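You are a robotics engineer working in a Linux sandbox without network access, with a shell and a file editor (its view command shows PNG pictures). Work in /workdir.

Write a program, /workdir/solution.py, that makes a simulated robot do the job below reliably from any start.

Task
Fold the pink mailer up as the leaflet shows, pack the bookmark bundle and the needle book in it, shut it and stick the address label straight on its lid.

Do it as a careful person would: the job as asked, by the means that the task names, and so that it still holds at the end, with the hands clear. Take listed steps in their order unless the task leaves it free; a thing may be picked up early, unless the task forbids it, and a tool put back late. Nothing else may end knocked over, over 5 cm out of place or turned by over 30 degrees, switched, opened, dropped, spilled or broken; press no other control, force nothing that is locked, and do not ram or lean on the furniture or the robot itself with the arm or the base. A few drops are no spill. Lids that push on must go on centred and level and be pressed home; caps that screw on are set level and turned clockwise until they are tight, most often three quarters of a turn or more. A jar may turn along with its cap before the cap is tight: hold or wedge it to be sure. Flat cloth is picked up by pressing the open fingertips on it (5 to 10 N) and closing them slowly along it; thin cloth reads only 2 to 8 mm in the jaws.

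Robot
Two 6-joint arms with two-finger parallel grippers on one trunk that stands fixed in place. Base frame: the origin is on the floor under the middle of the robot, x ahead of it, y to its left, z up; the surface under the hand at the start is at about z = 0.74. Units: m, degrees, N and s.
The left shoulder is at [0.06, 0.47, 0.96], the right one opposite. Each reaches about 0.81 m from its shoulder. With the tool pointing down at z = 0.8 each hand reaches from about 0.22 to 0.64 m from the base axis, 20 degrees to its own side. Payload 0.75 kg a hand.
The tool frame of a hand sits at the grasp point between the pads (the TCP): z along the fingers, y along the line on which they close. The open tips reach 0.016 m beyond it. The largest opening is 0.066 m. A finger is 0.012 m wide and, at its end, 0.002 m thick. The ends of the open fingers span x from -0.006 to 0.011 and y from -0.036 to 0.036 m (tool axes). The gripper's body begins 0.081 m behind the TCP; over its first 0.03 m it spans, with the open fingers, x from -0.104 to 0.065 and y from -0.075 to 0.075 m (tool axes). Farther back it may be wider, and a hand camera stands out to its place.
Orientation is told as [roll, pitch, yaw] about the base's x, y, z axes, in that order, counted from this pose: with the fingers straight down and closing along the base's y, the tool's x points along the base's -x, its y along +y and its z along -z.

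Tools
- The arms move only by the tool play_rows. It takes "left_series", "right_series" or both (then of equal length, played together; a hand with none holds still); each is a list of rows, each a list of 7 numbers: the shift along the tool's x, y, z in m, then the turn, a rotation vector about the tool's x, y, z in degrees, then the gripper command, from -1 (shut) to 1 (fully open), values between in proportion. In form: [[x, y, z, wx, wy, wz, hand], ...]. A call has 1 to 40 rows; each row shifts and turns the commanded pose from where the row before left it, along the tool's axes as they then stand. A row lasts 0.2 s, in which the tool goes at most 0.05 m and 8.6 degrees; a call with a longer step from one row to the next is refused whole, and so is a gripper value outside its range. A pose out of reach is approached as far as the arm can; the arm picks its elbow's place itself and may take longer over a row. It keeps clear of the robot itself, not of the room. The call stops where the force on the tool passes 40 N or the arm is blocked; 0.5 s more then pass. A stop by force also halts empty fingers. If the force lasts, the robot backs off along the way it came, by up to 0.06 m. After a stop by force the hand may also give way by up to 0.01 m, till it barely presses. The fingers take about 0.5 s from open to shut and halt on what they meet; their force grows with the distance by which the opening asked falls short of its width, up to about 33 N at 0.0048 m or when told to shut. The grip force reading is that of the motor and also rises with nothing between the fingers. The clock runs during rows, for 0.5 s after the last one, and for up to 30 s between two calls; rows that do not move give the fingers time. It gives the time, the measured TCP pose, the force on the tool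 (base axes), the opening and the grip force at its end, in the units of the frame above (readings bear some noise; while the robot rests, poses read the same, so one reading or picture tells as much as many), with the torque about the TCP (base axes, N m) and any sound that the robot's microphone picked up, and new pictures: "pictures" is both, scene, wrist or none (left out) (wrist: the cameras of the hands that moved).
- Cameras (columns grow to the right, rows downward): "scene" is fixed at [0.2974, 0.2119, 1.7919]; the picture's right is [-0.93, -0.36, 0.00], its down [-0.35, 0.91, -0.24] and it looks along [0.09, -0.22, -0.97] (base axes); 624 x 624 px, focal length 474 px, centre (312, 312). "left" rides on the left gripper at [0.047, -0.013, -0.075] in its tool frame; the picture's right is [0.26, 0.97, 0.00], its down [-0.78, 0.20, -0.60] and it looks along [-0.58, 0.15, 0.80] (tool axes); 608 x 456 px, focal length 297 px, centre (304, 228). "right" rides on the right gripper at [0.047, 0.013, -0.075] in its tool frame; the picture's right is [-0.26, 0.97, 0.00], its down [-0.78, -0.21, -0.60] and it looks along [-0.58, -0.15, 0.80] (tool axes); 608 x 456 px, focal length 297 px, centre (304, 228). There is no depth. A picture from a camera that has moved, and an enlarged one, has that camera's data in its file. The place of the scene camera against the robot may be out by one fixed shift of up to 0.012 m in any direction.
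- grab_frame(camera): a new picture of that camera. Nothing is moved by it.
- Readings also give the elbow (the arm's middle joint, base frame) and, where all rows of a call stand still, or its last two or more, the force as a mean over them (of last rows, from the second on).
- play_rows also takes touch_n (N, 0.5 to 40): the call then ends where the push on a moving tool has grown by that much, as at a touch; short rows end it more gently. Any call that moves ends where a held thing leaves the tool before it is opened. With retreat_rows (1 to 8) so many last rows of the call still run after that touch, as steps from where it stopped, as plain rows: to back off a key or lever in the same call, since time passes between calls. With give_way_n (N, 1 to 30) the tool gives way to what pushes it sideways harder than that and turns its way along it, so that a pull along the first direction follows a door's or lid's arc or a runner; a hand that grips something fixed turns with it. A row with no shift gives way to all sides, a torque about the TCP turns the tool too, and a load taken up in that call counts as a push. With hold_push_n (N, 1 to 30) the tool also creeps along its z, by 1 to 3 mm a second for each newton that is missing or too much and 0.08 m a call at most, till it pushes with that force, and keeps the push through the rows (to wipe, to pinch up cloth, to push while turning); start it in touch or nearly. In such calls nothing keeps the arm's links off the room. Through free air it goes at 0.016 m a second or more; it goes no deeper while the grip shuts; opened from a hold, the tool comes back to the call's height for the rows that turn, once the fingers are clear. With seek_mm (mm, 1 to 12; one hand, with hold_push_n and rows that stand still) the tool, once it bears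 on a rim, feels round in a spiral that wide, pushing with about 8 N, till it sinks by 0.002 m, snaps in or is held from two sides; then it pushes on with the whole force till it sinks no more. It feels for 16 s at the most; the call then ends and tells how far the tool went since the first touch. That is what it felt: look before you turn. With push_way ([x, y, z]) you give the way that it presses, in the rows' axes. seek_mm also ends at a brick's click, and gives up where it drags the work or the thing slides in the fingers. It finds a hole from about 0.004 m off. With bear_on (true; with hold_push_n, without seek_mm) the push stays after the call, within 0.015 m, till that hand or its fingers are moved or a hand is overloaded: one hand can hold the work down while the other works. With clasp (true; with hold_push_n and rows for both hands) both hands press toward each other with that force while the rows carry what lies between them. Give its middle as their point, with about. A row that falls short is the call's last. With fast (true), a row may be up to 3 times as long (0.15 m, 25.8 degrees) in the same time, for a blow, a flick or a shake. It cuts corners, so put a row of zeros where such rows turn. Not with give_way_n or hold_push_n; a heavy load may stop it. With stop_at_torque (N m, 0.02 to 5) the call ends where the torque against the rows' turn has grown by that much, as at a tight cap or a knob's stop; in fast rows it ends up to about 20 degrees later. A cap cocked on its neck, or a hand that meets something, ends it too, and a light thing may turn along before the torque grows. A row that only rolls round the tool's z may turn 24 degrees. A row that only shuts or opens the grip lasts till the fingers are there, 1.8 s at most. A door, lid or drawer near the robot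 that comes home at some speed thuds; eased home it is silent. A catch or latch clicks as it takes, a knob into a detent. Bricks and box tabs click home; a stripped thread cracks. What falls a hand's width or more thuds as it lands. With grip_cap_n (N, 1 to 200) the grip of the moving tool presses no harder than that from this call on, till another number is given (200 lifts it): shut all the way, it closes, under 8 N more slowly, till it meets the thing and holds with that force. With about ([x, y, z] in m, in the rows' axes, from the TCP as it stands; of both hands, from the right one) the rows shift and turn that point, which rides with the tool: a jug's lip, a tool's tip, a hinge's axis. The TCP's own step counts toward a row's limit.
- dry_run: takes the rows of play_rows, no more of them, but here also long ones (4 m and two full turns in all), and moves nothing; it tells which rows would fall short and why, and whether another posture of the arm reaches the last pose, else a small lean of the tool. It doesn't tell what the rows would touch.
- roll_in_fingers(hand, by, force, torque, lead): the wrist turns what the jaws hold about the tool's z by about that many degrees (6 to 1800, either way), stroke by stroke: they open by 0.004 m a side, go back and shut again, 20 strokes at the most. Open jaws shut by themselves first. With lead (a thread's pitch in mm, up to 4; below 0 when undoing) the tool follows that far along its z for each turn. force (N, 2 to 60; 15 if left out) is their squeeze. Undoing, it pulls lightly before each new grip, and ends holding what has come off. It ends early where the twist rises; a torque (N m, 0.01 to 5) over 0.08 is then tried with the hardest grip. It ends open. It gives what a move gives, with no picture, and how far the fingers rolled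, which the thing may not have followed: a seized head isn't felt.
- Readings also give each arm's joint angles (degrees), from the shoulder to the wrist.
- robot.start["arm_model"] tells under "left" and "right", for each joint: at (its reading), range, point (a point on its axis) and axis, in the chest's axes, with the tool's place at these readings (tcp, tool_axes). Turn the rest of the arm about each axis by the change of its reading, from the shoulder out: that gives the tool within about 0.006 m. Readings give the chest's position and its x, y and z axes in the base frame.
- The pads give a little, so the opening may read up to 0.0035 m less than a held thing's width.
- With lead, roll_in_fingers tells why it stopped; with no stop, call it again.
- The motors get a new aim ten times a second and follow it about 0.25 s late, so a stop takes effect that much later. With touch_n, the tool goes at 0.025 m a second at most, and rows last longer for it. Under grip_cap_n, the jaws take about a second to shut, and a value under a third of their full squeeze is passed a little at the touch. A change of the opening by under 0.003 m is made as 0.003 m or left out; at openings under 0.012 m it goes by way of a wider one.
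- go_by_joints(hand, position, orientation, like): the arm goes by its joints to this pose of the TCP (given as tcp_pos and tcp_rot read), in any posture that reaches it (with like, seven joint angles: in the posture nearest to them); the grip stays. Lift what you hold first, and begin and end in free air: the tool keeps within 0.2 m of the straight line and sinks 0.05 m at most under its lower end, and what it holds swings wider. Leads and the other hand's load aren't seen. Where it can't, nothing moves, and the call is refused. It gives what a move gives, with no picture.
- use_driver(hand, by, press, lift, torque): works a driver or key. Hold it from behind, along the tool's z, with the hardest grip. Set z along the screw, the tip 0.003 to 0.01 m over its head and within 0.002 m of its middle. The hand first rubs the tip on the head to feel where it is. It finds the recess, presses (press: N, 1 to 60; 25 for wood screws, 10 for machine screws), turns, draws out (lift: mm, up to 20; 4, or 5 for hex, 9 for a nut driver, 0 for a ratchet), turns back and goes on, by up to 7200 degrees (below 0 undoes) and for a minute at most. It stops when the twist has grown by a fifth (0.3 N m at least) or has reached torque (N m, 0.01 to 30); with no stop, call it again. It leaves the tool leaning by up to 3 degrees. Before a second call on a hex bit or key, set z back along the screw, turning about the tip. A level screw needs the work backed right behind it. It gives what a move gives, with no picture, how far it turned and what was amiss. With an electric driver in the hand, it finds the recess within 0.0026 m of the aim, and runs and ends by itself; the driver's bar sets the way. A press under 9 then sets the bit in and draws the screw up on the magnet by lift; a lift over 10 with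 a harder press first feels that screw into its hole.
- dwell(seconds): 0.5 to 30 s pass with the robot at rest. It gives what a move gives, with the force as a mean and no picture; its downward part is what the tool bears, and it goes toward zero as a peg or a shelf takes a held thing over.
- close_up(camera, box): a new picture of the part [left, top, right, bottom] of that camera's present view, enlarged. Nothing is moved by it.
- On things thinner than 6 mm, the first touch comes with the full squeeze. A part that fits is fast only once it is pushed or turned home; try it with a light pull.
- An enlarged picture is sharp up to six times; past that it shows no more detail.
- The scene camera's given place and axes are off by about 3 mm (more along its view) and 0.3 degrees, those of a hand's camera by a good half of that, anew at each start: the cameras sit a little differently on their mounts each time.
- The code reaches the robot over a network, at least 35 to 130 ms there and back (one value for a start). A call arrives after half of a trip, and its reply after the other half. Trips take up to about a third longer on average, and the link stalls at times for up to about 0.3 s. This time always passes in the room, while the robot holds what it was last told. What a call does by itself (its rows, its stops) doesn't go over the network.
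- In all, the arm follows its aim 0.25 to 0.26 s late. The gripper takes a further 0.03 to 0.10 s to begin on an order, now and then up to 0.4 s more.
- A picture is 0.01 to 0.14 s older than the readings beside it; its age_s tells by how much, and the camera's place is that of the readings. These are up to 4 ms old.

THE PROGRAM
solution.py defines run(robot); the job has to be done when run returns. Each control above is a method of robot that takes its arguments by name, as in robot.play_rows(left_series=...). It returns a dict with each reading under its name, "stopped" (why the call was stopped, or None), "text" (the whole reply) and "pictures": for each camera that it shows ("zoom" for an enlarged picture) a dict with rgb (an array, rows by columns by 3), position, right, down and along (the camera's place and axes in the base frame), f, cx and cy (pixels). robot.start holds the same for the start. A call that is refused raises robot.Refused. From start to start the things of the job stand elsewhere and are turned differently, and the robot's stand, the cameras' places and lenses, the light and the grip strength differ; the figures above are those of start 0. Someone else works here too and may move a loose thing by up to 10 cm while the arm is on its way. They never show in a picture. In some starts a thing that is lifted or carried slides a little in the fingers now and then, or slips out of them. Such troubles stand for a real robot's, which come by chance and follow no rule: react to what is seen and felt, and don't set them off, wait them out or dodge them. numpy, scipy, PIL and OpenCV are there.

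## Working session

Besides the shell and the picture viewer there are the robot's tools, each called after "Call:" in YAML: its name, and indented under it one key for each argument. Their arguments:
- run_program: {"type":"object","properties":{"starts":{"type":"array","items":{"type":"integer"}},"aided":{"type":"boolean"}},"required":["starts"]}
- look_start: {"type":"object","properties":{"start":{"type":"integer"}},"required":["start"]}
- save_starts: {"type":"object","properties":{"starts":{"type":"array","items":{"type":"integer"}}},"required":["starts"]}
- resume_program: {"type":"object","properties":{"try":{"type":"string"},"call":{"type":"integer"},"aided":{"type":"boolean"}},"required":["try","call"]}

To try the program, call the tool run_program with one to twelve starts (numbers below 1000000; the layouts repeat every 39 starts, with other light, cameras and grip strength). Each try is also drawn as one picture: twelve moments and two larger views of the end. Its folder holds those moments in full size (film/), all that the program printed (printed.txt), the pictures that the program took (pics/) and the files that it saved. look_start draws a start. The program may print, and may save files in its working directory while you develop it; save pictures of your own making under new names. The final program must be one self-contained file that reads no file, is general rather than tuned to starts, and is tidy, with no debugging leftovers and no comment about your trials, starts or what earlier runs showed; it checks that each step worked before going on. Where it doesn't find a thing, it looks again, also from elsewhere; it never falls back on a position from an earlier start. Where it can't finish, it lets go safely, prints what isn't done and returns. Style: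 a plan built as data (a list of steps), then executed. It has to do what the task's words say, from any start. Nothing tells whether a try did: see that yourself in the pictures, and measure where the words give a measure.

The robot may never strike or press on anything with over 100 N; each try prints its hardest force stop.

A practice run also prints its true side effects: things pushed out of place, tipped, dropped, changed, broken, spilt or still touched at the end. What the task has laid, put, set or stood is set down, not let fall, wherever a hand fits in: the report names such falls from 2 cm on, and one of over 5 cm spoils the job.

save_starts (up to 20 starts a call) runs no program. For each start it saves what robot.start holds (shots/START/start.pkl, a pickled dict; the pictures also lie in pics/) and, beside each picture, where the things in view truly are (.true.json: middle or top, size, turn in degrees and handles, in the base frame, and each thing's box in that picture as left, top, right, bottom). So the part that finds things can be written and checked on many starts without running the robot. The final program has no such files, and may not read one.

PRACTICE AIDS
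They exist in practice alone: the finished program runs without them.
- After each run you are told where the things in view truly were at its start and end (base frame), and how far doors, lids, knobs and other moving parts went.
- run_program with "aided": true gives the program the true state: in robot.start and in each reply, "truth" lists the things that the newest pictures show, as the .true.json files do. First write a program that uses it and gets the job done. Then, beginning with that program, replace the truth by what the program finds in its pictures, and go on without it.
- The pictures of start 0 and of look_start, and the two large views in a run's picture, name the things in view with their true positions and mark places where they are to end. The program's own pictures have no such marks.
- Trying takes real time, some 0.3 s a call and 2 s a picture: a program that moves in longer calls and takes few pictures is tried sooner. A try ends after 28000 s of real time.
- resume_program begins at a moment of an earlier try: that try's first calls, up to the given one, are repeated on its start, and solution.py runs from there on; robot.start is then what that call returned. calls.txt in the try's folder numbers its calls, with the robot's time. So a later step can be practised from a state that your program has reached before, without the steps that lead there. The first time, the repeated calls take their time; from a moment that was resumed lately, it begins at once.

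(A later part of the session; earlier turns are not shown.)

```bash
cd /workdir; cat dev/k1.py dev/m1.py
```

```text
import pickle
import re
import cv2
import numpy as np
from scipy.ndimage import map_coordinates
from scipy.optimize import least_squares
from scipy.spatial import cKDTree
from scipy.spatial.transform import Rotation
np.set_printoptions(precision=3,suppress=True,linewidth=160,legacy='1.25')
# All lengths in mm, all angles in degrees.
DOWN=np.diag([-1.,1,-1])
HANDS=('left','right')
def sd(a): return np.sin(np.radians(a))
def cd(a): return np.cos(np.radians(a))
def atan2d(y,x): return np.degrees(np.arctan2(y,x))
def wrap(a): return (a+180)%360-180
def unit(v): v=np.array(v,float); return v/np.linalg.norm(v)
def pose(p=(0,0,0),R=None):
    T=np.eye(4); T[:3,3]=p
    if R is not None: T[:3,:3]=R
    return T
def shift(x,y,z): return pose((x,y,z))
def Rx(a): c,s=cd(a),sd(a); return np.array([[1,0,0,0],[0,c,-s,0],[0,s,c,0],[0,0,0,1.]])
def Ry(a): c,s=cd(a),sd(a); return np.array([[c,0,s,0],[0,1,0,0],[-s,0,c,0],[0,0,0,1.]])
def Rz(a): c,s=cd(a),sd(a); return np.array([[c,-s,0,0],[s,c,0,0],[0,0,1,0],[0,0,0,1.]])
def rv(v): return cv2.Rodrigues(np.radians(np.array(v,float)))[0]
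def logR(R): return Rotation.from_matrix(R).as_rotvec(degrees=True)
def twist(x): return pose(x[:3],rv(x[3:6]))
def inv(T): return pose(-T[:3,:3].T@T[:3,3],T[:3,:3].T)
def at(T,p): return np.asarray(p,float)@T[:3,:3].T+T[:3,3]
def ortho(R): u,_,v=np.linalg.svd(R); return u@v
def between(A,B,t): return pose(A[:3,3]*(1-t)+B[:3,3]*t,A[:3,:3]@rv(t*logR(A[:3,:3].T@B[:3,:3])))
def apart(A,B): return np.linalg.norm(A[:3,3]-B[:3,3]),np.linalg.norm(logR(A[:3,:3].T@B[:3,:3]))
def aim(p,z,y):
    z=unit(z); y=unit(np.array(y,float)-z*np.dot(y,z)); return pose(p,np.c_[np.cross(y,z),y,z])
def read_pose(r,h): return pose(np.array(r[h+'_tcp_pos'])*1000,Rotation.from_euler('xyz',r[h+'_tcp_rot'],degrees=True).as_matrix()@DOWN)
SHOULDER={'left':np.array([60.,470,960]),'right':np.array([60.,-470,960])}
UPPER,ELBOW,FORE,HAND=300.,59.6,300.,199.8
LIMITS=np.array([[-175,175],[-104,70],[2,178],[-175,175],[-105,126],[-175,175.]])
def read_joints(r,h):
    s=-1 if h=='left' else 1
    return np.array(r[h+'_joint angles'])[[0,1,3,4,5,6]]*[s,1,1,s,1,s]
def links(h,q):
    """frames at shoulder (2), elbow, forearm, wrist, TCP"""
    A=pose(SHOULDER[h])@Rz(q[0]); B=A@Ry(q[1]); C=B@shift(ELBOW,0,UPPER)@Ry(q[2]); D=C@shift(0,0,FORE)@Rz(q[3]); E=D@Ry(q[4])
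    return A,B,C,D,E,E@Rz(q[5])@shift(0,0,HAND)
def fk(h,q): return links(h,q)[5]
def jacobian(h,q,p):
    L=links(h,q); ax=np.array([F[:3,k] for F,k in zip(L,(2,1,1,2,1,2))])
    return np.cross(ax,p-np.array([F[:3,3] for F in L])).T
def ik(h,T):
    """both wrist postures; None if too far"""
    w=T[:3,3]-HAND*T[:3,2]-SHOULDER[h]; r=np.hypot(w[0],w[1]); d=np.linalg.norm(w); u=np.hypot(UPPER,ELBOW); e=atan2d(ELBOW,UPPER)
    if d>u+FORE-.5: return []
    bend=np.degrees(np.arccos((d*d-u*u-FORE**2)/(2*u*FORE)))
    q1,q2,q3=atan2d(w[1],w[0]),atan2d(r,w[2])-atan2d(FORE*sd(bend),u+FORE*cd(bend))-e,bend+e
    R=(Rz(q1)@Ry(q2+q3))[:3,:3].T@T[:3,:3]
    a,b,c=atan2d(R[1,2],R[0,2]),atan2d(np.hypot(R[0,2],R[1,2]),R[2,2]),atan2d(R[2,1],-R[2,0])
    return [np.array([q1,q2,q3,a,b,c]),np.array([q1,q2,q3,wrap(a+180),-b,wrap(c+180)])]
def refine(h,T,q):
    for _ in range(3):
        L=links(h,q); F=L[5]; ax=np.array([A[:3,k] for A,k in zip(L,(2,1,1,2,1,2))])
        J=np.vstack([np.radians(jacobian(h,q,F[:3,3])),ax.T*3]); e=np.r_[T[:3,3]-F[:3,3],3*logR(T[:3,:3]@F[:3,:3].T)]
        q=q+np.linalg.solve(J.T@J+.05*np.eye(6),J.T@e)
    return q
FAKE=False
def hand(p,z,y,big,off=0):
    """fingers along z, closing along y, big camera toward big; the point off along y from the middle of the tips is at p"""
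    T=aim(p,z,y)@shift(0,-off,0)
    return T@Rz(180) if T[:3,0]@big>0 else T
def lean(t,az): return np.array([-sd(t)*cd(az),-sd(t)*sd(az),-cd(t)])
# ---------------------------------------------------------------- the arms
PLAY=np.array([.13,.60,.35,.12,.12,.10])
STIFF=np.radians([150,530,450,156,74,21.])*1000
TIP=shift(2.5,0,16)
class Trouble(Exception): pass
class OutOfReach(Trouble): pass
class Swing:
    def __init__(s,T,bend=0): s.T=T; s.bend=bend
class Joints:
    def __init__(s,q): s.q=q
class Push:
    def __init__(s,*F): s.F=np.array(F,float)
class To:
    def __init__(s,T,F=None,width=None): s.T=T; s.F=F; s.width=width
class Grip:
    def __init__(s,w,rows=3): s.w=w; s.rows=rows
class Arm:
    def __init__(s,h,r):
        s.h=h; s.off=np.zeros(6); s.mount=np.eye(4); s.sgn=np.zeros(6); s.F=np.zeros(3); s.width=66 if r[h+'_opening']>.06 else -5
        s.read(r); s.resync()
    def read(s,r): s.q=refine(s.h,read_pose(r,s.h),read_joints(r,s.h)); s.opening=r[s.h+'_opening']*1000
    def resync(s): s.qc=s.q.copy(); s.qd=s.q.copy(); s.F=np.zeros(3)
    def tip(s,q=None): return fk(s.h,(s.q if q is None else q)+s.off)@TIP
    def goal(s): return s.tip(s.qd)
    def solve(s,T,near,weight=(1,1,1,1,1,1)):
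        qs=[q-s.off for q in ik(s.h,T@inv(TIP))]
        qs=[q for q in qs if np.all(q>LIMITS[:,0]+1.5) and np.all(q<LIMITS[:,1]-1.5)]
        if not qs: raise OutOfReach(f'the {s.h} hand cannot reach {T[:3,3].round()}')
        return min(qs,key=lambda q:np.abs((q-near)*weight).sum())
    def swing(s,q,end):
        """postures from q to end, a row apart; the forearm rolls only while the wrist is bent"""
        t=np.linspace(0,1,101); fine=q+np.outer(t,end-q)
        k=np.cumsum(np.minimum(np.abs(fine[:,4]),20)**2+1); roll=q[3]+(end[3]-q[3])*(k-k[0])/(k[-1]-k[0])
        fine[:,5]+=fine[:,3]-roll; fine[:,3]=roll; fine[:,5]=np.clip(fine[:,5],-173,173)
        Ts=[s.tip(x) for x in fine[::10]]; d=np.array([apart(a,b) for a,b in zip(Ts,Ts[1:])])
        cost=np.r_[0,np.cumsum(np.max([d[:,0]/35,d[:,1]/6.5,np.abs(np.diff(fine[::10],axis=0)).max(1)/9],0))]+t[::10]*1e-6
        u=np.interp(np.linspace(0,cost[-1],int(cost[-1])+2)[1:],cost,t[::10])
        return np.array([np.interp(u,t,x) for x in fine.T]).T
    def plan(s,way,speed,turn):
        q,width,F=s.qd,s.width,s.F; out=[]
        for w in way:
            A=s.tip(q)
            if isinstance(w,Grip): width=w.w; out+=[(q,width,F)]*w.rows
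            elif isinstance(w,Push): out+=[(q,width,F+(w.F-F)*t) for t in (1/3,2/3,1)]; F=w.F
            elif isinstance(w,(Swing,Joints)):
                end=w.q if isinstance(w,Joints) else s.solve(w.T,np.array([0,0,0,0,w.bend*90,0]),(0,0,0,1,abs(w.bend)*100,.3))
                out+=[(x,width,F) for x in s.swing(q,end)]; q=end
            else:
                w=w if isinstance(w,To) else To(w); F0,w0=F,width
                d,a=apart(A,w.T); n=int(np.ceil(max(d/(speed*.2),a/(turn*.2),1))); t=0
                while t<1-1e-9:
                    dt=min(1/n,1-t)
                    while True:
                        nxt=s.solve(between(A,w.T,t+dt),q)
                        if np.abs(nxt-q).max()<9: break
                        dt/=2
                        if dt<.02/n: raise OutOfReach(f'the {s.h} wrist cannot follow to {w.T[:3,3].round()}')
                    t+=dt; q=nxt
                    if w.F is not None: F=F0*(1-t)+np.array(w.F)*t
                    if w.width is not None: width=w0*(1-t)+w.width*t
                    out.append((q,width,F))
        return out
    def rows(s,steps):
        """commands that lead the soft, sticky joints to the wanted angles and push"""
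        out=[]; s.expect=s.q.copy()
        for qd,width,F in steps:
            load=jacobian(s.h,qd+s.off,s.tip(qd)[:3,3]).T@F/STIFF
            d=np.where(np.abs(qd-s.qd)>.03,qd-s.qd,load) if F.any() else qd-s.expect
            moves=np.abs(d)>(.005 if F.any() else .03)
            s.sgn=np.where(moves,np.sign(d),s.sgn); s.expect=np.where(moves,qd,s.expect)
            qc=qd+PLAY*s.sgn+load; A,B=fk(s.h,s.qc),fk(s.h,qc); D=inv(A)@B
            k=min(1,48/(apart(A,B)[0]+1e-9),8.3/(apart(A,B)[1]+1e-9))
            if k<1: qc=s.qc+(qc-s.qc)*k*.97; D=inv(A)@fk(s.h,qc)
            out.append([*map(float,D[:3,3]/1000),*map(float,logR(D[:3,:3])),float(np.clip(width/33-1,-1,1))])
            s.qc,s.qd,s.F,s.width=qc,qd,F,width
        return out
    def force(s):
        w=1/(STIFF*(PLAY+.05)); J=jacobian(s.h,s.q+s.off,s.tip()[:3,3]).T*w[:,None]
        return np.linalg.solve(J.T@J+np.eye(3)/8**2,J.T@(STIFF*(s.qc-s.q-PLAY*s.sgn*.7)*w))
class Rig:
    def __init__(s,robot):
        s.robot=robot; s.arm={h:Arm(h,robot.start) for h in HANDS}; s.last=robot.start; s.n=0; s.scene=robot.start['pictures']['scene']
    def call(s,name,**k):
        r=getattr(s.robot,name)(**k); s.n+=1
        if 'time_s' in r and 'left_tcp_pos' in r:
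            s.last=r
            for a in s.arm.values(): a.read(r)
        if 'truth' in r: s.truth=r['truth']
        return r
    def play(s,steps,free=True,hold=0,**opt):
        n=max(map(len,steps.values()))+hold; steps={h:p+p[-1:]*(n-len(p)) for h,p in steps.items()}
        if FAKE: s.robot.watch(s,steps)
        k=0
        while k<n:
            r=s.call('play_rows',**{h+'_series':s.arm[h].rows(p[k:k+40]) for h,p in steps.items()},**opt)
            if 'short' in r['text']: print(s.n,[l[:150] for l in r['text'].split('\n') if 'short' in l])
            if r['stopped']:
                print('STOP',s.n,r['stopped'][:80]); done=int(re.search(r'row (\d+)',r['stopped']+' row 1')[1])
                if 'left the tool' not in r['stopped']:
                    for a in s.arm.values(): a.resync()
                    return r
                for a in s.arm.values(): a.qc=a.q.copy()
                idle={h+'_series':a.rows([(a.qd,a.width,a.F)]*2) for h,a in s.arm.items() if h not in steps}
                if idle: s.call('play_rows',**idle)
                k=min(k+done-1,n-1)
            else: k+=40
        for h in steps:
            a=s.arm[h]
            if (free is True or h in (free or ())) and not a.F.any(): a.qc=refine(h,fk(h,a.qc)@between(np.eye(4),inv(fk(h,a.expect))@fk(h,a.q),.7),a.qc)
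        return r
    def move(s,speed=60,turn=25,free=True,opt={},hold=0,**ways):
        return s.play({h:s.arm[h].plan(w,speed,turn) for h,w in ways.items()},free,hold,**opt)
    def settle(s,*hs): return s.move(**{h:[Grip(s.arm[h].width,2)] for h in hs})
    def together(s,ends,n):
        """both hands go straight to their ends in the same n rows"""
        steps={}
        for h,e in ends.items():
            a=s.arm[h]; q=a.qd; steps[h]=[]
            for t in np.linspace(0,1,n+1)[1:]:
                q=a.solve(between(a.goal(),e.T,t),q); steps[h].append((q,a.width,a.F if e.F is None else a.F*(1-t)+np.array(e.F)*t))
        return s.play(steps,False)
```

```bash
cd /workdir; cat dev/v1.py dev/d1.py dev/s1.py
```

```text
# ---------------------------------------------------------------- the mailer
TABLE=740; THICK=2.8
def mirrored(half): return half+[(-x,y) for x,y in half[::-1]]
EAR=[(87.4,54.5),(130.5,54.5),(134.6,58.8),(134.6,92.3),(109.5,106.7),(87.4,108.2)]
# name: parent, point on the crease, way from the crease into the panel, outline
PANELS={'base':(None,None,None,mirrored([(90.8,-51.5),(90.8,51.5)])),
 'front':('base',(0,-51.5),(0,-1),mirrored([(0.01,-99.3),(5.5,-100.8),(9.5,-104.8),(11,-110.3),(88,-110.3),(88,-51.5)])),
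 'back':('base',(0,51.5),(0,1),mirrored([(88,51.5),(88,110.5)])),
 'lid':('back',(0,110.5),(0,1),mirrored([(80,110.5),(80,209.9)])),
 'tuck':('lid',(0,209.9),(0,1),mirrored([(74.8,209.9),(74.8,241),(73,248.8),(68.2,255.8),(61.2,260.3),(53,262)]))}
for side,sg in(('R',1),('L',-1)):
    for name,parent,x,poly in[('front ear','front',87.4,[(x,-y) for x,y in EAR[::-1]]),('back ear','back',87.4,EAR),
      ('outer','base',90.8,[(90.8,-53),(149.8,-53),(149.8,53),(90.8,53)]),('top',side+' outer',149.8,[(149.8,-48.7),(156.6,-48.7),(156.6,48.7),(149.8,48.7)]),
      ('inner',side+' top',156.6,[(156.6,-48.4),(213.3,-45.6),(213.3,-10),(216.2,-8),(216.2,8),(213.3,10),(213.3,45.6),(156.6,48.4)]),
      ('wing','lid',79.5,[(79.5,112),(86.5,113.7),(94.7,117),(102.7,122.2),(112.7,131.6),(120.6,141.6),(129.1,155),(129.1,185.5),(79.5,203)])]:
        PANELS[side+' '+name]=(parent,(sg*x,0),(sg,0),[(sg*a,b) for a,b in poly][::sg])
def folded(name,folds):
    """takes points of the flat blank to where they are with these crease angles"""
    parent,p,d,_=PANELS[name]
    if parent is None: return np.eye(4)
    C=shift(*p,THICK/2)
    return folded(parent,folds)@C@pose(R=rv(folds.get(name,0)*np.array([d[1],-d[0],0])))@inv(C)
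HALF=[(0,-99.3),(5.5,-100.8),(9.5,-104.8),(11,-110.3),(88,-110.3),(88,-108.2),(109.5,-106.7),(134.6,-92.3),(134.6,-58.8),(130.5,-54.5),(130.5,-53),(150.3,-53),(150.3,-48.7),(213.3,-45.6),(213.3,-10),(216.2,-8),(216.2,8),(213.3,10),(213.3,45.6),(150.3,48.7),(150.3,53),(130.5,53),(130.5,54.5),(134.6,58.8),(134.6,92.3),(109.5,106.7),(88,108.2),(88,110.8),(86.5,113.7),(94.7,117),(102.7,122.2),(112.7,131.6),(120.6,141.6),(129.1,155),(129.1,185.5),(80,203),(80,210),(74.8,210),(74.8,241),(73,248.8),(68.2,255.8),(61.2,260.3),(53,262)]
OUT=np.array(mirrored(HALF)[:-1]); SLOT=np.array([(82,-10.7),(82,10.7),(86.3,10.7),(86.3,-10.7)])
def cam_pose(c): return pose(np.array(c['position'])*1000,ortho(np.c_[c['right'],c['down'],c['along']]))
def project(c,T,P):
    d=(P-T[:3,3])@T[:3,:3]; return d[...,:2]/np.maximum(d[...,2:],1)*c['f']+[c['cx']-.5,c['cy']-.5]
def samples(poly,step=1):
    P=[];D=[]; poly=np.array(poly,float)
    for a,b in zip(poly,np.roll(poly,-1,0)):
        l=np.linalg.norm(b-a); n=max(1,int(l/step)); t=(np.arange(n)+.5)/n
        P.append(a+np.outer(t,b-a)); D.append(np.tile((b-a)/l,(n,1)))
    return np.vstack(P),np.vstack(D)
def edge_points(rgb):
    im=cv2.GaussianBlur(rgb.astype('f4'),(0,0),1.0); F=im[...,0]-im[...,1]; S=im.sum(2)+30; H=F/S
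    gx=cv2.Sobel(F,cv2.CV_32F,1,0)/8; gy=cv2.Sobel(F,cv2.CV_32F,0,1)/8; g=np.hypot(gx,gy)
    v,u=np.nonzero(g>6); n=-np.c_[gx[v,u],gy[v,u]]/g[v,u][:,None]; p=np.c_[u,v].astype(float)
    get=lambda I,q: map_coordinates(I,[q[:,1],q[:,0]],order=1,mode='nearest')
    a,b,c=get(g,p-n),g[v,u],get(g,p+n); k=(b>=a)&(b>c)
    p=p+n*(0.5*(a-c)/np.minimum(a-2*b+c,-1e-6))[:,None]
    k&=(get(H,p-3*n)>0.04)&(get(H,p+3.5*n)<-0.04)&(get(S,p-3*n)>250)
    return p[k],n[k]
def fit_flat(c,T0,M):
    p,n=edge_points(c['rgb'])
    P,D=map(np.vstack,zip(*[samples(x) for x in (OUT,SLOT,(SLOT*[-1,1])[::-1])]))
    P=at(M,np.c_[P,0*P[:,0]+2.6]); D=np.c_[D,0*D[:,0]]@M[:3,:3].T
    x=np.zeros(6); mk=lambda x:T0@twist(x)
    for s in [25,25,20,15,10,8,6,4,3,2,1.5,1,1,.7,.7,.7]:
        T=mk(x); u=project(c,T,P); t=project(c,T,P+.1*D)-u; t/=np.linalg.norm(t,axis=1)[:,None]+1e-12; N=np.c_[-t[:,1],t[:,0]]
        W=3*s+4
        d,j=cKDTree(np.c_[u,N*W]).query(np.c_[p,n*W])
        res=lambda x:((project(c,mk(x),P[j])-p)*N[j]).sum(1)
        r=res(x); w=1/(1+(r/s)**2)**2*(d<4*s+3)
        J=np.stack([(res(x+1e-3*e)-r)/1e-3 for e in np.eye(6)],1)
        pr=np.diag(1/np.array([10]*3+[4]*3)**2)*(5*s)**2
        x=x-np.linalg.solve(J.T@(w[:,None]*J)+pr,J.T@(w*r)+pr@x)
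    return mk(x),w.mean(),np.linalg.inv(J.T@(w[:,None]*J)+1e-6*np.eye(6))
# ---------------------------------------------------------------- dev helpers
NAMES={'front':'front wall','back':'back wall','lid':'lid','tuck':'tuck flap'}
for s_,n_ in(('R','right'),('L','left')):
    for a_,b_ in(('front ear','front ear'),('back ear','back ear'),('outer','outer wall'),('top','wall top'),('inner','inner wall'),('wing','lid wing')): NAMES[s_+' '+a_]=n_+' '+b_
def mailer_truth(tr):
    m={x['name']:x for x in tr}['pink mailer']; return shift(m['centre'][0]*1000,m['centre'][1]*1000,TABLE)@Rz(m['yaw'])
def calibrate(rig,M):
    if FAKE: return M
    views=[]
    for (X,Y,Z,tilt,yaw,pit) in [(130,20,120,10,0,0),(110,-30,110,35,10,25),(120,60,130,25,70,10),(140,0,100,20,-35,20)]:
        r=rig.move(**{h:[Swing(pose(at(M,(-sg*X,Y,Z)),(Rx(-sg*tilt)@Ry(pit)@Rz(-sg*yaw))[:3,:3]@DOWN))] for h,sg in zip(HANDS,(1,-1))},hold=3,opt=dict(pictures='wrist'))
        for h in HANDS:
            c=r['pictures'][h]; T,w,cov=fit_flat(c,cam_pose(c),M)
            if w>.4: views.append((h,rig.arm[h].q.copy(),inv(read_pose(r,h))@cam_pose(c),T,cov))
            else: print('bad view',h,w)
    def err(x,v):
        h,q,C,T,cov=v; y=x[:12] if h=='left' else x[12:24]
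        D=inv(fk(h,q+y[:6])@C@twist(y[6:]))@M@shift(x[24],x[25],0)@Rz(x[26])@inv(M)@T
        return np.r_[D[:3,3],logR(D[:3,:3])]
    W=[np.linalg.cholesky(np.linalg.inv(v[4]+np.diag([.5]*3+[.09]*3)**2)).T for v in views]
    sig=np.r_[np.tile([.4,.4,.5,1,1,4,1.5,1.5,1.5,.17,.17,.17],2),.5,.5,.35]
    x=least_squares(lambda x:np.r_[np.concatenate([w@err(x,v) for w,v in zip(W,views)]),x/sig],np.zeros(27),x_scale=sig).x
    for h,y in zip(HANDS,(x[:12],x[12:24])): rig.arm[h].off=y[:6]; rig.arm[h].mount=twist(y[6:])
    return M@shift(x[24],x[25],0)@Rz(x[26])
def snap(rig,M,name,c=(0,20,30),w=150):
    if FAKE: return
    cam=rig.scene; p=at(M,c); T=cam_pose(cam); u=project(cam,T,p); k=w*cam['f']/at(inv(T),p)[2]
    r=rig.call('close_up',camera='scene',box=[int(np.clip(v,0,624)) for v in (u[0]-k,u[1]-k,u[0]+k,u[1]+k)])
    cv2.imwrite(f's{rig.n:03d}_{name}.png',r['pictures']['zoom']['rgb'][...,::-1])
def angles(rig,*names):
    if FAKE: return ''
    t={}
    for cam in('scene','left','right'):
        rig.call('grab_frame',camera=cam); t.update({x['name']:x for x in rig.truth})
        if names and all('pink mailer '+NAMES[n] in t for n in names): break
    rig.true={n:t['pink mailer '+v]['now'] for n,v in NAMES.items() if 'pink mailer '+v in t}; m=t.get('pink mailer',{})
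    if m: rig.trueM=mailer_truth([m])
    ab=lambda n:''.join(w[0] for w in n.split()).upper() if ' ' in n else n
    return ' '.join(f"{ab(n)}={v:.0f}" for n,v in rig.true.items() if (n in names if names else abs(v)>1.5))+(f" @{(np.array(m['centre'])*1000).round().astype(int)}{m['yaw']:.0f}" if m else '')
def mark(rig,name,**k):
    pickle.dump(dict(rig={n:v for n,v in rig.__dict__.items() if n not in('robot','arm','last')},arm={h:a.__dict__ for h,a in rig.arm.items()},**k),open(('tmp/' if FAKE else '')+name+'.pkl','wb')); FAKE or print('mark',name,rig.n)
def resume(robot,path):
    d=pickle.load(open('/workdir/runs/'+path+'.pkl','rb'))
    rig=Rig.__new__(Rig); rig.__dict__.update(d['rig']); rig.robot=robot; rig.last=robot.start; rig.arm={}
    for h in HANDS: a=rig.arm[h]=Arm.__new__(Arm); a.__dict__.update(d['arm'][h])
    if FAKE:
        robot.rig=rig; robot.folds=dict(rig.folds); robot.M=rig.M; robot.play_rows(left_series=0,right_series=0)
    return rig,d
def true_M(rig):
    if not FAKE:
        angles(rig,'back'); D=inv(rig.M)@rig.trueM; return D[:2,3].round(),round(atan2d(D[1,0],D[0,0]))
def things_from(truth):
    o={}
    for t in truth:
        c=np.array(t.get('centre',t.get('top',[0,0,0])))*1000; T=shift(c[0],c[1],TABLE)@Rz(t.get('yaw',0))
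        if t['name']=='address label': o['feeder']=(T@shift(0,36,38),np.array([60,71,38]))
        if t['name']=='white order tray': o['tray']=(T@shift(0,0,10),np.array([85,115,11]))
    return o
def heard(r): return [l[:120] for l in r['text'].split('\n') if l and not re.match(r'(time_s|left|right|chest)',l)]
def peek(rig,cam,p,w,name):
    if FAKE: return
    c=rig.call('grab_frame',camera=cam)['pictures'][cam]; T=cam_pose(c)
    if cam!='scene': a=rig.arm[cam]; T=fk(cam,a.q+a.off)@inv(fk(cam,a.q))@T@a.mount
    u=project(c,T,p); k=w*c['f']/at(inv(T),p)[2]; H,W=c['rgb'].shape[:2]
    box=[int(np.clip(v,0,m)) for v,m in zip((u[0]-k,u[1]-k,u[0]+k,u[1]+k),(W,H,W,H))]
    if box[2]-box[0]<10 or box[3]-box[1]<10: return cv2.imwrite(f's{rig.n:03d}_{name}.png',c['rgb'][...,::-1])
    r=rig.call('close_up',camera=cam,box=box); cv2.imwrite(f's{rig.n:03d}_{name}.png',r['pictures']['zoom']['rgb'][...,::-1])
# ---------------------------------------------------------------- room for the hands
def box_points(x,y,z):
    return np.array(np.meshgrid(*[np.linspace(a,b,int((b-a)/15)+2) for a,b in(x,y,z)])).reshape(3,-1).T
HULL=np.vstack([box_points((-32,20),(-77,77),(-117,-88)),box_points((20,62),(-30,30),(-108,-83)),box_points((-122,-60),(-27,27),(-155,-110)),box_points((-33,33),(-33,33),(-235,-117))])
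PLATFORM=(shift(-130,0,825),np.array([300,700,40]))
def box_distance(T,half,P):
    d=np.abs(at(inv(T),P))-half; return (np.linalg.norm(np.maximum(d,0),axis=1)+np.minimum(d.max(1),0)).min()
def ease(rig,h,poses):
    """how well a hand can go through these poses, and the way its wrist has to bend for that"""
    path=[between(A,B,t) for A,B in zip(poses,poses[1:]) for t in(0,.25,.5,.75)]+poses[-1:]
    qs=[ik(h,T@inv(TIP)) for T in path]
    if not all(qs): return -99,0
    q=np.array(qs)-rig.arm[h].off
    free=np.min([np.minimum(q-LIMITS[:,0],LIMITS[:,1]-q).min(2),np.abs(q[...,4])-10,(q[...,2]-25)/2],0).min(0)
    free[np.abs(np.diff(q,axis=0,prepend=q[:1])).max((0,2))>90]=-50
    P=np.vstack([at(T,HULL) for T in path[::2]])
    return min(2*free.max(),*[box_distance(*b,P) for b in(PLATFORM,*rig.things.values())]),(1,-1)[free.argmax()]
def choose(rig,h,options,poses,enough=16):
    """the first option that leaves enough room, else the best: its rating, itself and the wrist's bend"""
    best=(-999,None,0)
    for o in options:
        score,bend=ease(rig,h,poses(o))
        if score>=enough: return enough,o,bend
        if score>best[0]: best=score,o,bend
    return best
# ---------------------------------------------------------------- folding
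SIDE={'left':-1,'right':1}; OTHER={'left':'right','right':'left'}
EX,EY,EZ=np.eye(3)
def posed(F,sg,p,z,y,big,off=0):
    m=np.array([sg,1,1]); return F@hand(m*p,m*z,m*y,m*big,off)
def stand(M,sg,p,tilt,az,roll):
    """shut fingers on p, leaning toward az (0: their own side, 90: the lid), the big camera turned by roll from the upper side toward the lid"""
    z=lean(tilt,az); top=np.array([-cd(tilt)*cd(az),-cd(tilt)*sd(az),sd(tilt)]); big=cd(roll)*top+sd(roll)*np.array([-sd(az),cd(az),0])
    T=posed(M,sg,np.array(p,float),z,np.cross(z,big),big)
    return up(T,np.abs(T[2,:2])@[5.8,2.2])
def up(T,dz): return shift(0,0,dz)@T
def back(T,d): return T@shift(0,0,-d)
def moment(length,angle): return .08*length*min(angle,.45*angle+4.4)
def press(rig,h,T,force=25,bend=0):
    """shut fingers come down on the card at T and stay there"""
    travel(rig,h,up(T,40),bend,0,[up(T,8)],speed=100); rig.settle(h)
    rig.move(**{h:[T,Push(0,0,-force)]},speed=20,free=False)
def let_up(rig,h,*then):
    rig.move(**{h:[Push(0,0,0),back(rig.arm[h].goal(),25),*then]},speed=100,free=False)
def pry_pose(M,sg,edge,out,span,big,side,t,w):
    T=posed(M,sg,np.array([*edge,2.6])-span*out,(sd(t)*out-cd(t)*EZ)*cd(side)+sd(side)*big,cd(t)*out+sd(t)*EZ,big,-w/2)
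    return T@shift(-5.8*np.sign(side),0,0)
def pry(rig,h,name,P,span,grip,angle,bend):
    """one fingertip stands beside the crease, the other takes the cut edge and lifts it"""
    a=rig.arm[h]; w=min(66,span+9)
    travel(rig,h,up(P(-2,w),40),bend,w,[up(P(-2,w),8)],speed=100); rig.settle(h)
    rig.move(**{h:[P(-2,w),Push(0,0,-2*grip-4)]},speed=20,free=False); rig.held={h:span}; e=(inv(P(-2,w))@a.tip())[:3,3].round(1)
    rig.move(**{h:[To(P(-2,span+1),None,0),Grip(0,8)]},free=False,opt=dict(grip_cap_n=grip)); w0=a.opening
    if w0<span-7 and not FAKE: raise Trouble('pry missed %s %s'%(w0,e))
    a.qd=a.solve(P(-2,w0),a.qd); rig.folds[name]=angle
    rig.move(**{h:[P(angle,w0)]},turn=15,free=False,hold=2); w1=a.opening; x=angles(rig,name); rig.held={}; rig.folds[name]=.55*(angle-8)
    rig.move(**{h:[Grip(66),Push(0,0,0),up(P(angle,w0),40)]},free=False,opt=dict(grip_cap_n=200))
    print('pry',name,e,round(w0,1),round(w1,1),x,angles(rig,name))
def wall_pose(M,sg,wall,angle,X,r,Z,slope,phi,w):
    """the pad that lies behind a wall: its tip at X, r from the crease and Z into the card"""
    v=EY*(1 if wall=='back' else -1); F=M@folded(wall,{wall:angle})
    z=-cd(slope)*(cd(phi)*EX+sd(phi)*v)-sd(slope)*EZ
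    return posed(F,sg,X*EX+(51.5+r)*v+Z*EZ,z,EZ,v-.3*EX,-w/2)
def lag(a,n):
    """the push along n that the arm lacks to be where it should"""
    J=n@jacobian(a.h,a.q+a.off,a.tip()[:3,3]); return n@(a.goal()-a.tip())[:3,3]/np.radians(J@(J/STIFF))
def swing_wall(rig,h,wall,keys,down=0,rest=None,across=0):
    a=rig.arm[h]; v=1 if wall=='back' else -1
    for k in keys:
        R=(rig.M@folded(wall,{wall:k[0]}))[:3,:3]; rig.folds[wall]=k[0]; rig.tag='%s%d'%(wall,k[0])
        need=(moment(176,k[0])+np.interp(k[0],[122,138,158],[0,200,500] if wall=='back' else [0,0,300]) if rest is None else 14*(k[0]-rest))/k[2]
        rig.move(**{h:[To(wall_pose(rig.M,SIDE[h],wall,*k),R@[-SIDE[h]*across*need*sd(k[0])**2,-v*down,need+a.extra+1e-3],None if a.width<=0 else k[-1])]},speed=40,turn=15,free=False)
        a.extra=np.clip(a.extra+.8*lag(a,R[:,2]),-3,8)
        k[0]%2 or print(k[0],round(a.extra,1),angles(rig,wall,'back','lid','LR'[h=='right']+' '+wall+' ear'),(rig.M[:3,:3].T@a.force()).round(),round(a.opening,1))
LIFT=[(0,135,116,2,42,-12,66),(0,118,116,2,42,-12,66),(2,68,110,3,36,-10,66),(15,68,100,-3,26,-4,66),(30,72,82,0,12,8,66),(45,72,66,0,4,20,50),(60,72,53,0,0,28,20)]
STANDS=[((10,-5,3),35,-30,0),((10,-5,3),45,-20,0),((15,0,3),25,15,-30),((0,12,3),15,-15,30),((0,24,3),25,-30,30),((0,24,3),15,-60,0)]
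def pinched(angle,slope=0,phi=28): return angle,72,53,0,slope,phi,2.8
def park(rig,h):
    travel(rig,h,stand(shift(330,0,TABLE)@Rz(-90),SIDE[h],(290,0,200),15,30,90),1)
def raise_back(rig,goal):
    M=rig.M; plans=[]
    for h in HANDS:
        sg=SIDE[h]; prying=lambda side:lambda t,w:pry_pose(M,sg,(129.1,168),EX,56,EY,side,t,w)
        p=choose(rig,h,(0,15,25,35),lambda side:[up(prying(side)(0,60),70),prying(side)(0,60),prying(side)(26,55)])
        l=choose(rig,h,[0],lambda _:[wall_pose(M,sg,'back',*k) for k in LIFT]+[wall_pose(goal,sg,'back',*pinched(t)) for t in(60,100,135)])
        s=choose(rig,OTHER[h],[(k,((0,-10,3),35,-75,roll)) for k in STANDS for roll in(110,-90)],lambda k:[up(stand(M,-sg,*k[0]),70),stand(M,-sg,*k[0]),stand(goal,-sg,*k[1])])
        plans.append((min(p[0],l[0],s[0])-p[1]/20,h,p,l,s))
    score,h,p,l,s=max(plans,key=lambda x:x[0]); o=OTHER[h]; sg=SIDE[h]; a=rig.arm[h]; print(round(score),h,*[(round(x[0]),*x[1:]) for x in(p,l,s)])
    rig.tag='park'; park(rig,o)
    rig.tag='pry'; pry(rig,h,'LR'[h=='right']+' wing',lambda t,w:pry_pose(M,sg,(129.1,168),EX,56,EY,p[1],t,w),56,6,24,p[2])
    T=wall_pose(M,sg,'back',*LIFT[0])
    rig.tag='near'; travel(rig,h,up(T,60),l[2])
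    rig.tag='hold'; press(rig,o,stand(M,-sg,*s[1][0]),18,s[2]); print('moved',true_M(rig),at(inv(M),rig.arm[o].tip()[:3,3]).round(1))
    rig.tag='under'; rig.move(**{h:[up(T,6)]}); rig.settle(h); a.extra=0; a.width=66; mark(rig,'under')
    swing_wall(rig,h,'back',LIFT)
    if not FAKE and rig.true['back']<40: return
    rig.held={h:2.8}; rig.folds['LR'[h=='right']+' wing']=0
    rig.move(**{h:[To(wall_pose(M,sg,'back',*pinched(60)),None,4),Grip(0,5)]},speed=10,free=False); mark(rig,'pinched',h=h)
    return h,s[1][1]
def slide(rig,h,k,goal):
    M=rig.M; o=OTHER[h]; sg=SIDE[h]; a,b=rig.arm[h],rig.arm[o]
    rig.tag='slide'; rig.M=goal
    ends={h:To(goal@inv(M)@a.goal(),goal[:3,:3]@M[:3,:3].T@a.F),o:To(stand(goal,-sg,*k),(0,0,-12))}
    rig.move(**{o:[Push(0,0,-12)]},free=False); rig.together(ends,30); rig.move(**{o:[Push(0,0,-27)]},free=False)
    rig.move(**{h:[Grip(20)]},free=False); rig.held={}
    print('slid',true_M(rig),(inv(goal)@a.tip()@inv(wall_pose(np.eye(4),sg,'back',*pinched(60))))[:3,3].round(),at(inv(goal),b.tip()[:3,3]).round(1))
    if not FAKE: rig.M=rig.trueM
OVER=[(61,72,50,0,0,25,20),(80,72,50,0,0,25,20),(101,72,50,0,-8,25,24),(119,72,50,0,-16,25,28),(130,72,50,0,-24,20,28),(141,72,50,0,-34,15,28),(150,72,50,0,-44,10,28),(157,72,50,0,-49,5,28),(158,72,50,0,-49,5,28)]
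def overfold_back(rig,h):
    sg=SIDE[h]; a=rig.arm[h]; a.extra=0
    swing_wall(rig,h,'back',OVER,3); rig.call('dwell',seconds=30); a.extra=0
    swing_wall(rig,h,'back',[(125,72,50,0,-22,20,34),(91,72,50,0,-8,25,38)],0,88)
    rig.tag='out'; T=wall_pose(rig.M,sg,'back',86,72,50,-22,-8,25,44); rig.move(**{h:[To(T,(0,0,0),44),back(T,100)]},free=False); print(angles(rig)); mark(rig,'backdone',h=h)
```

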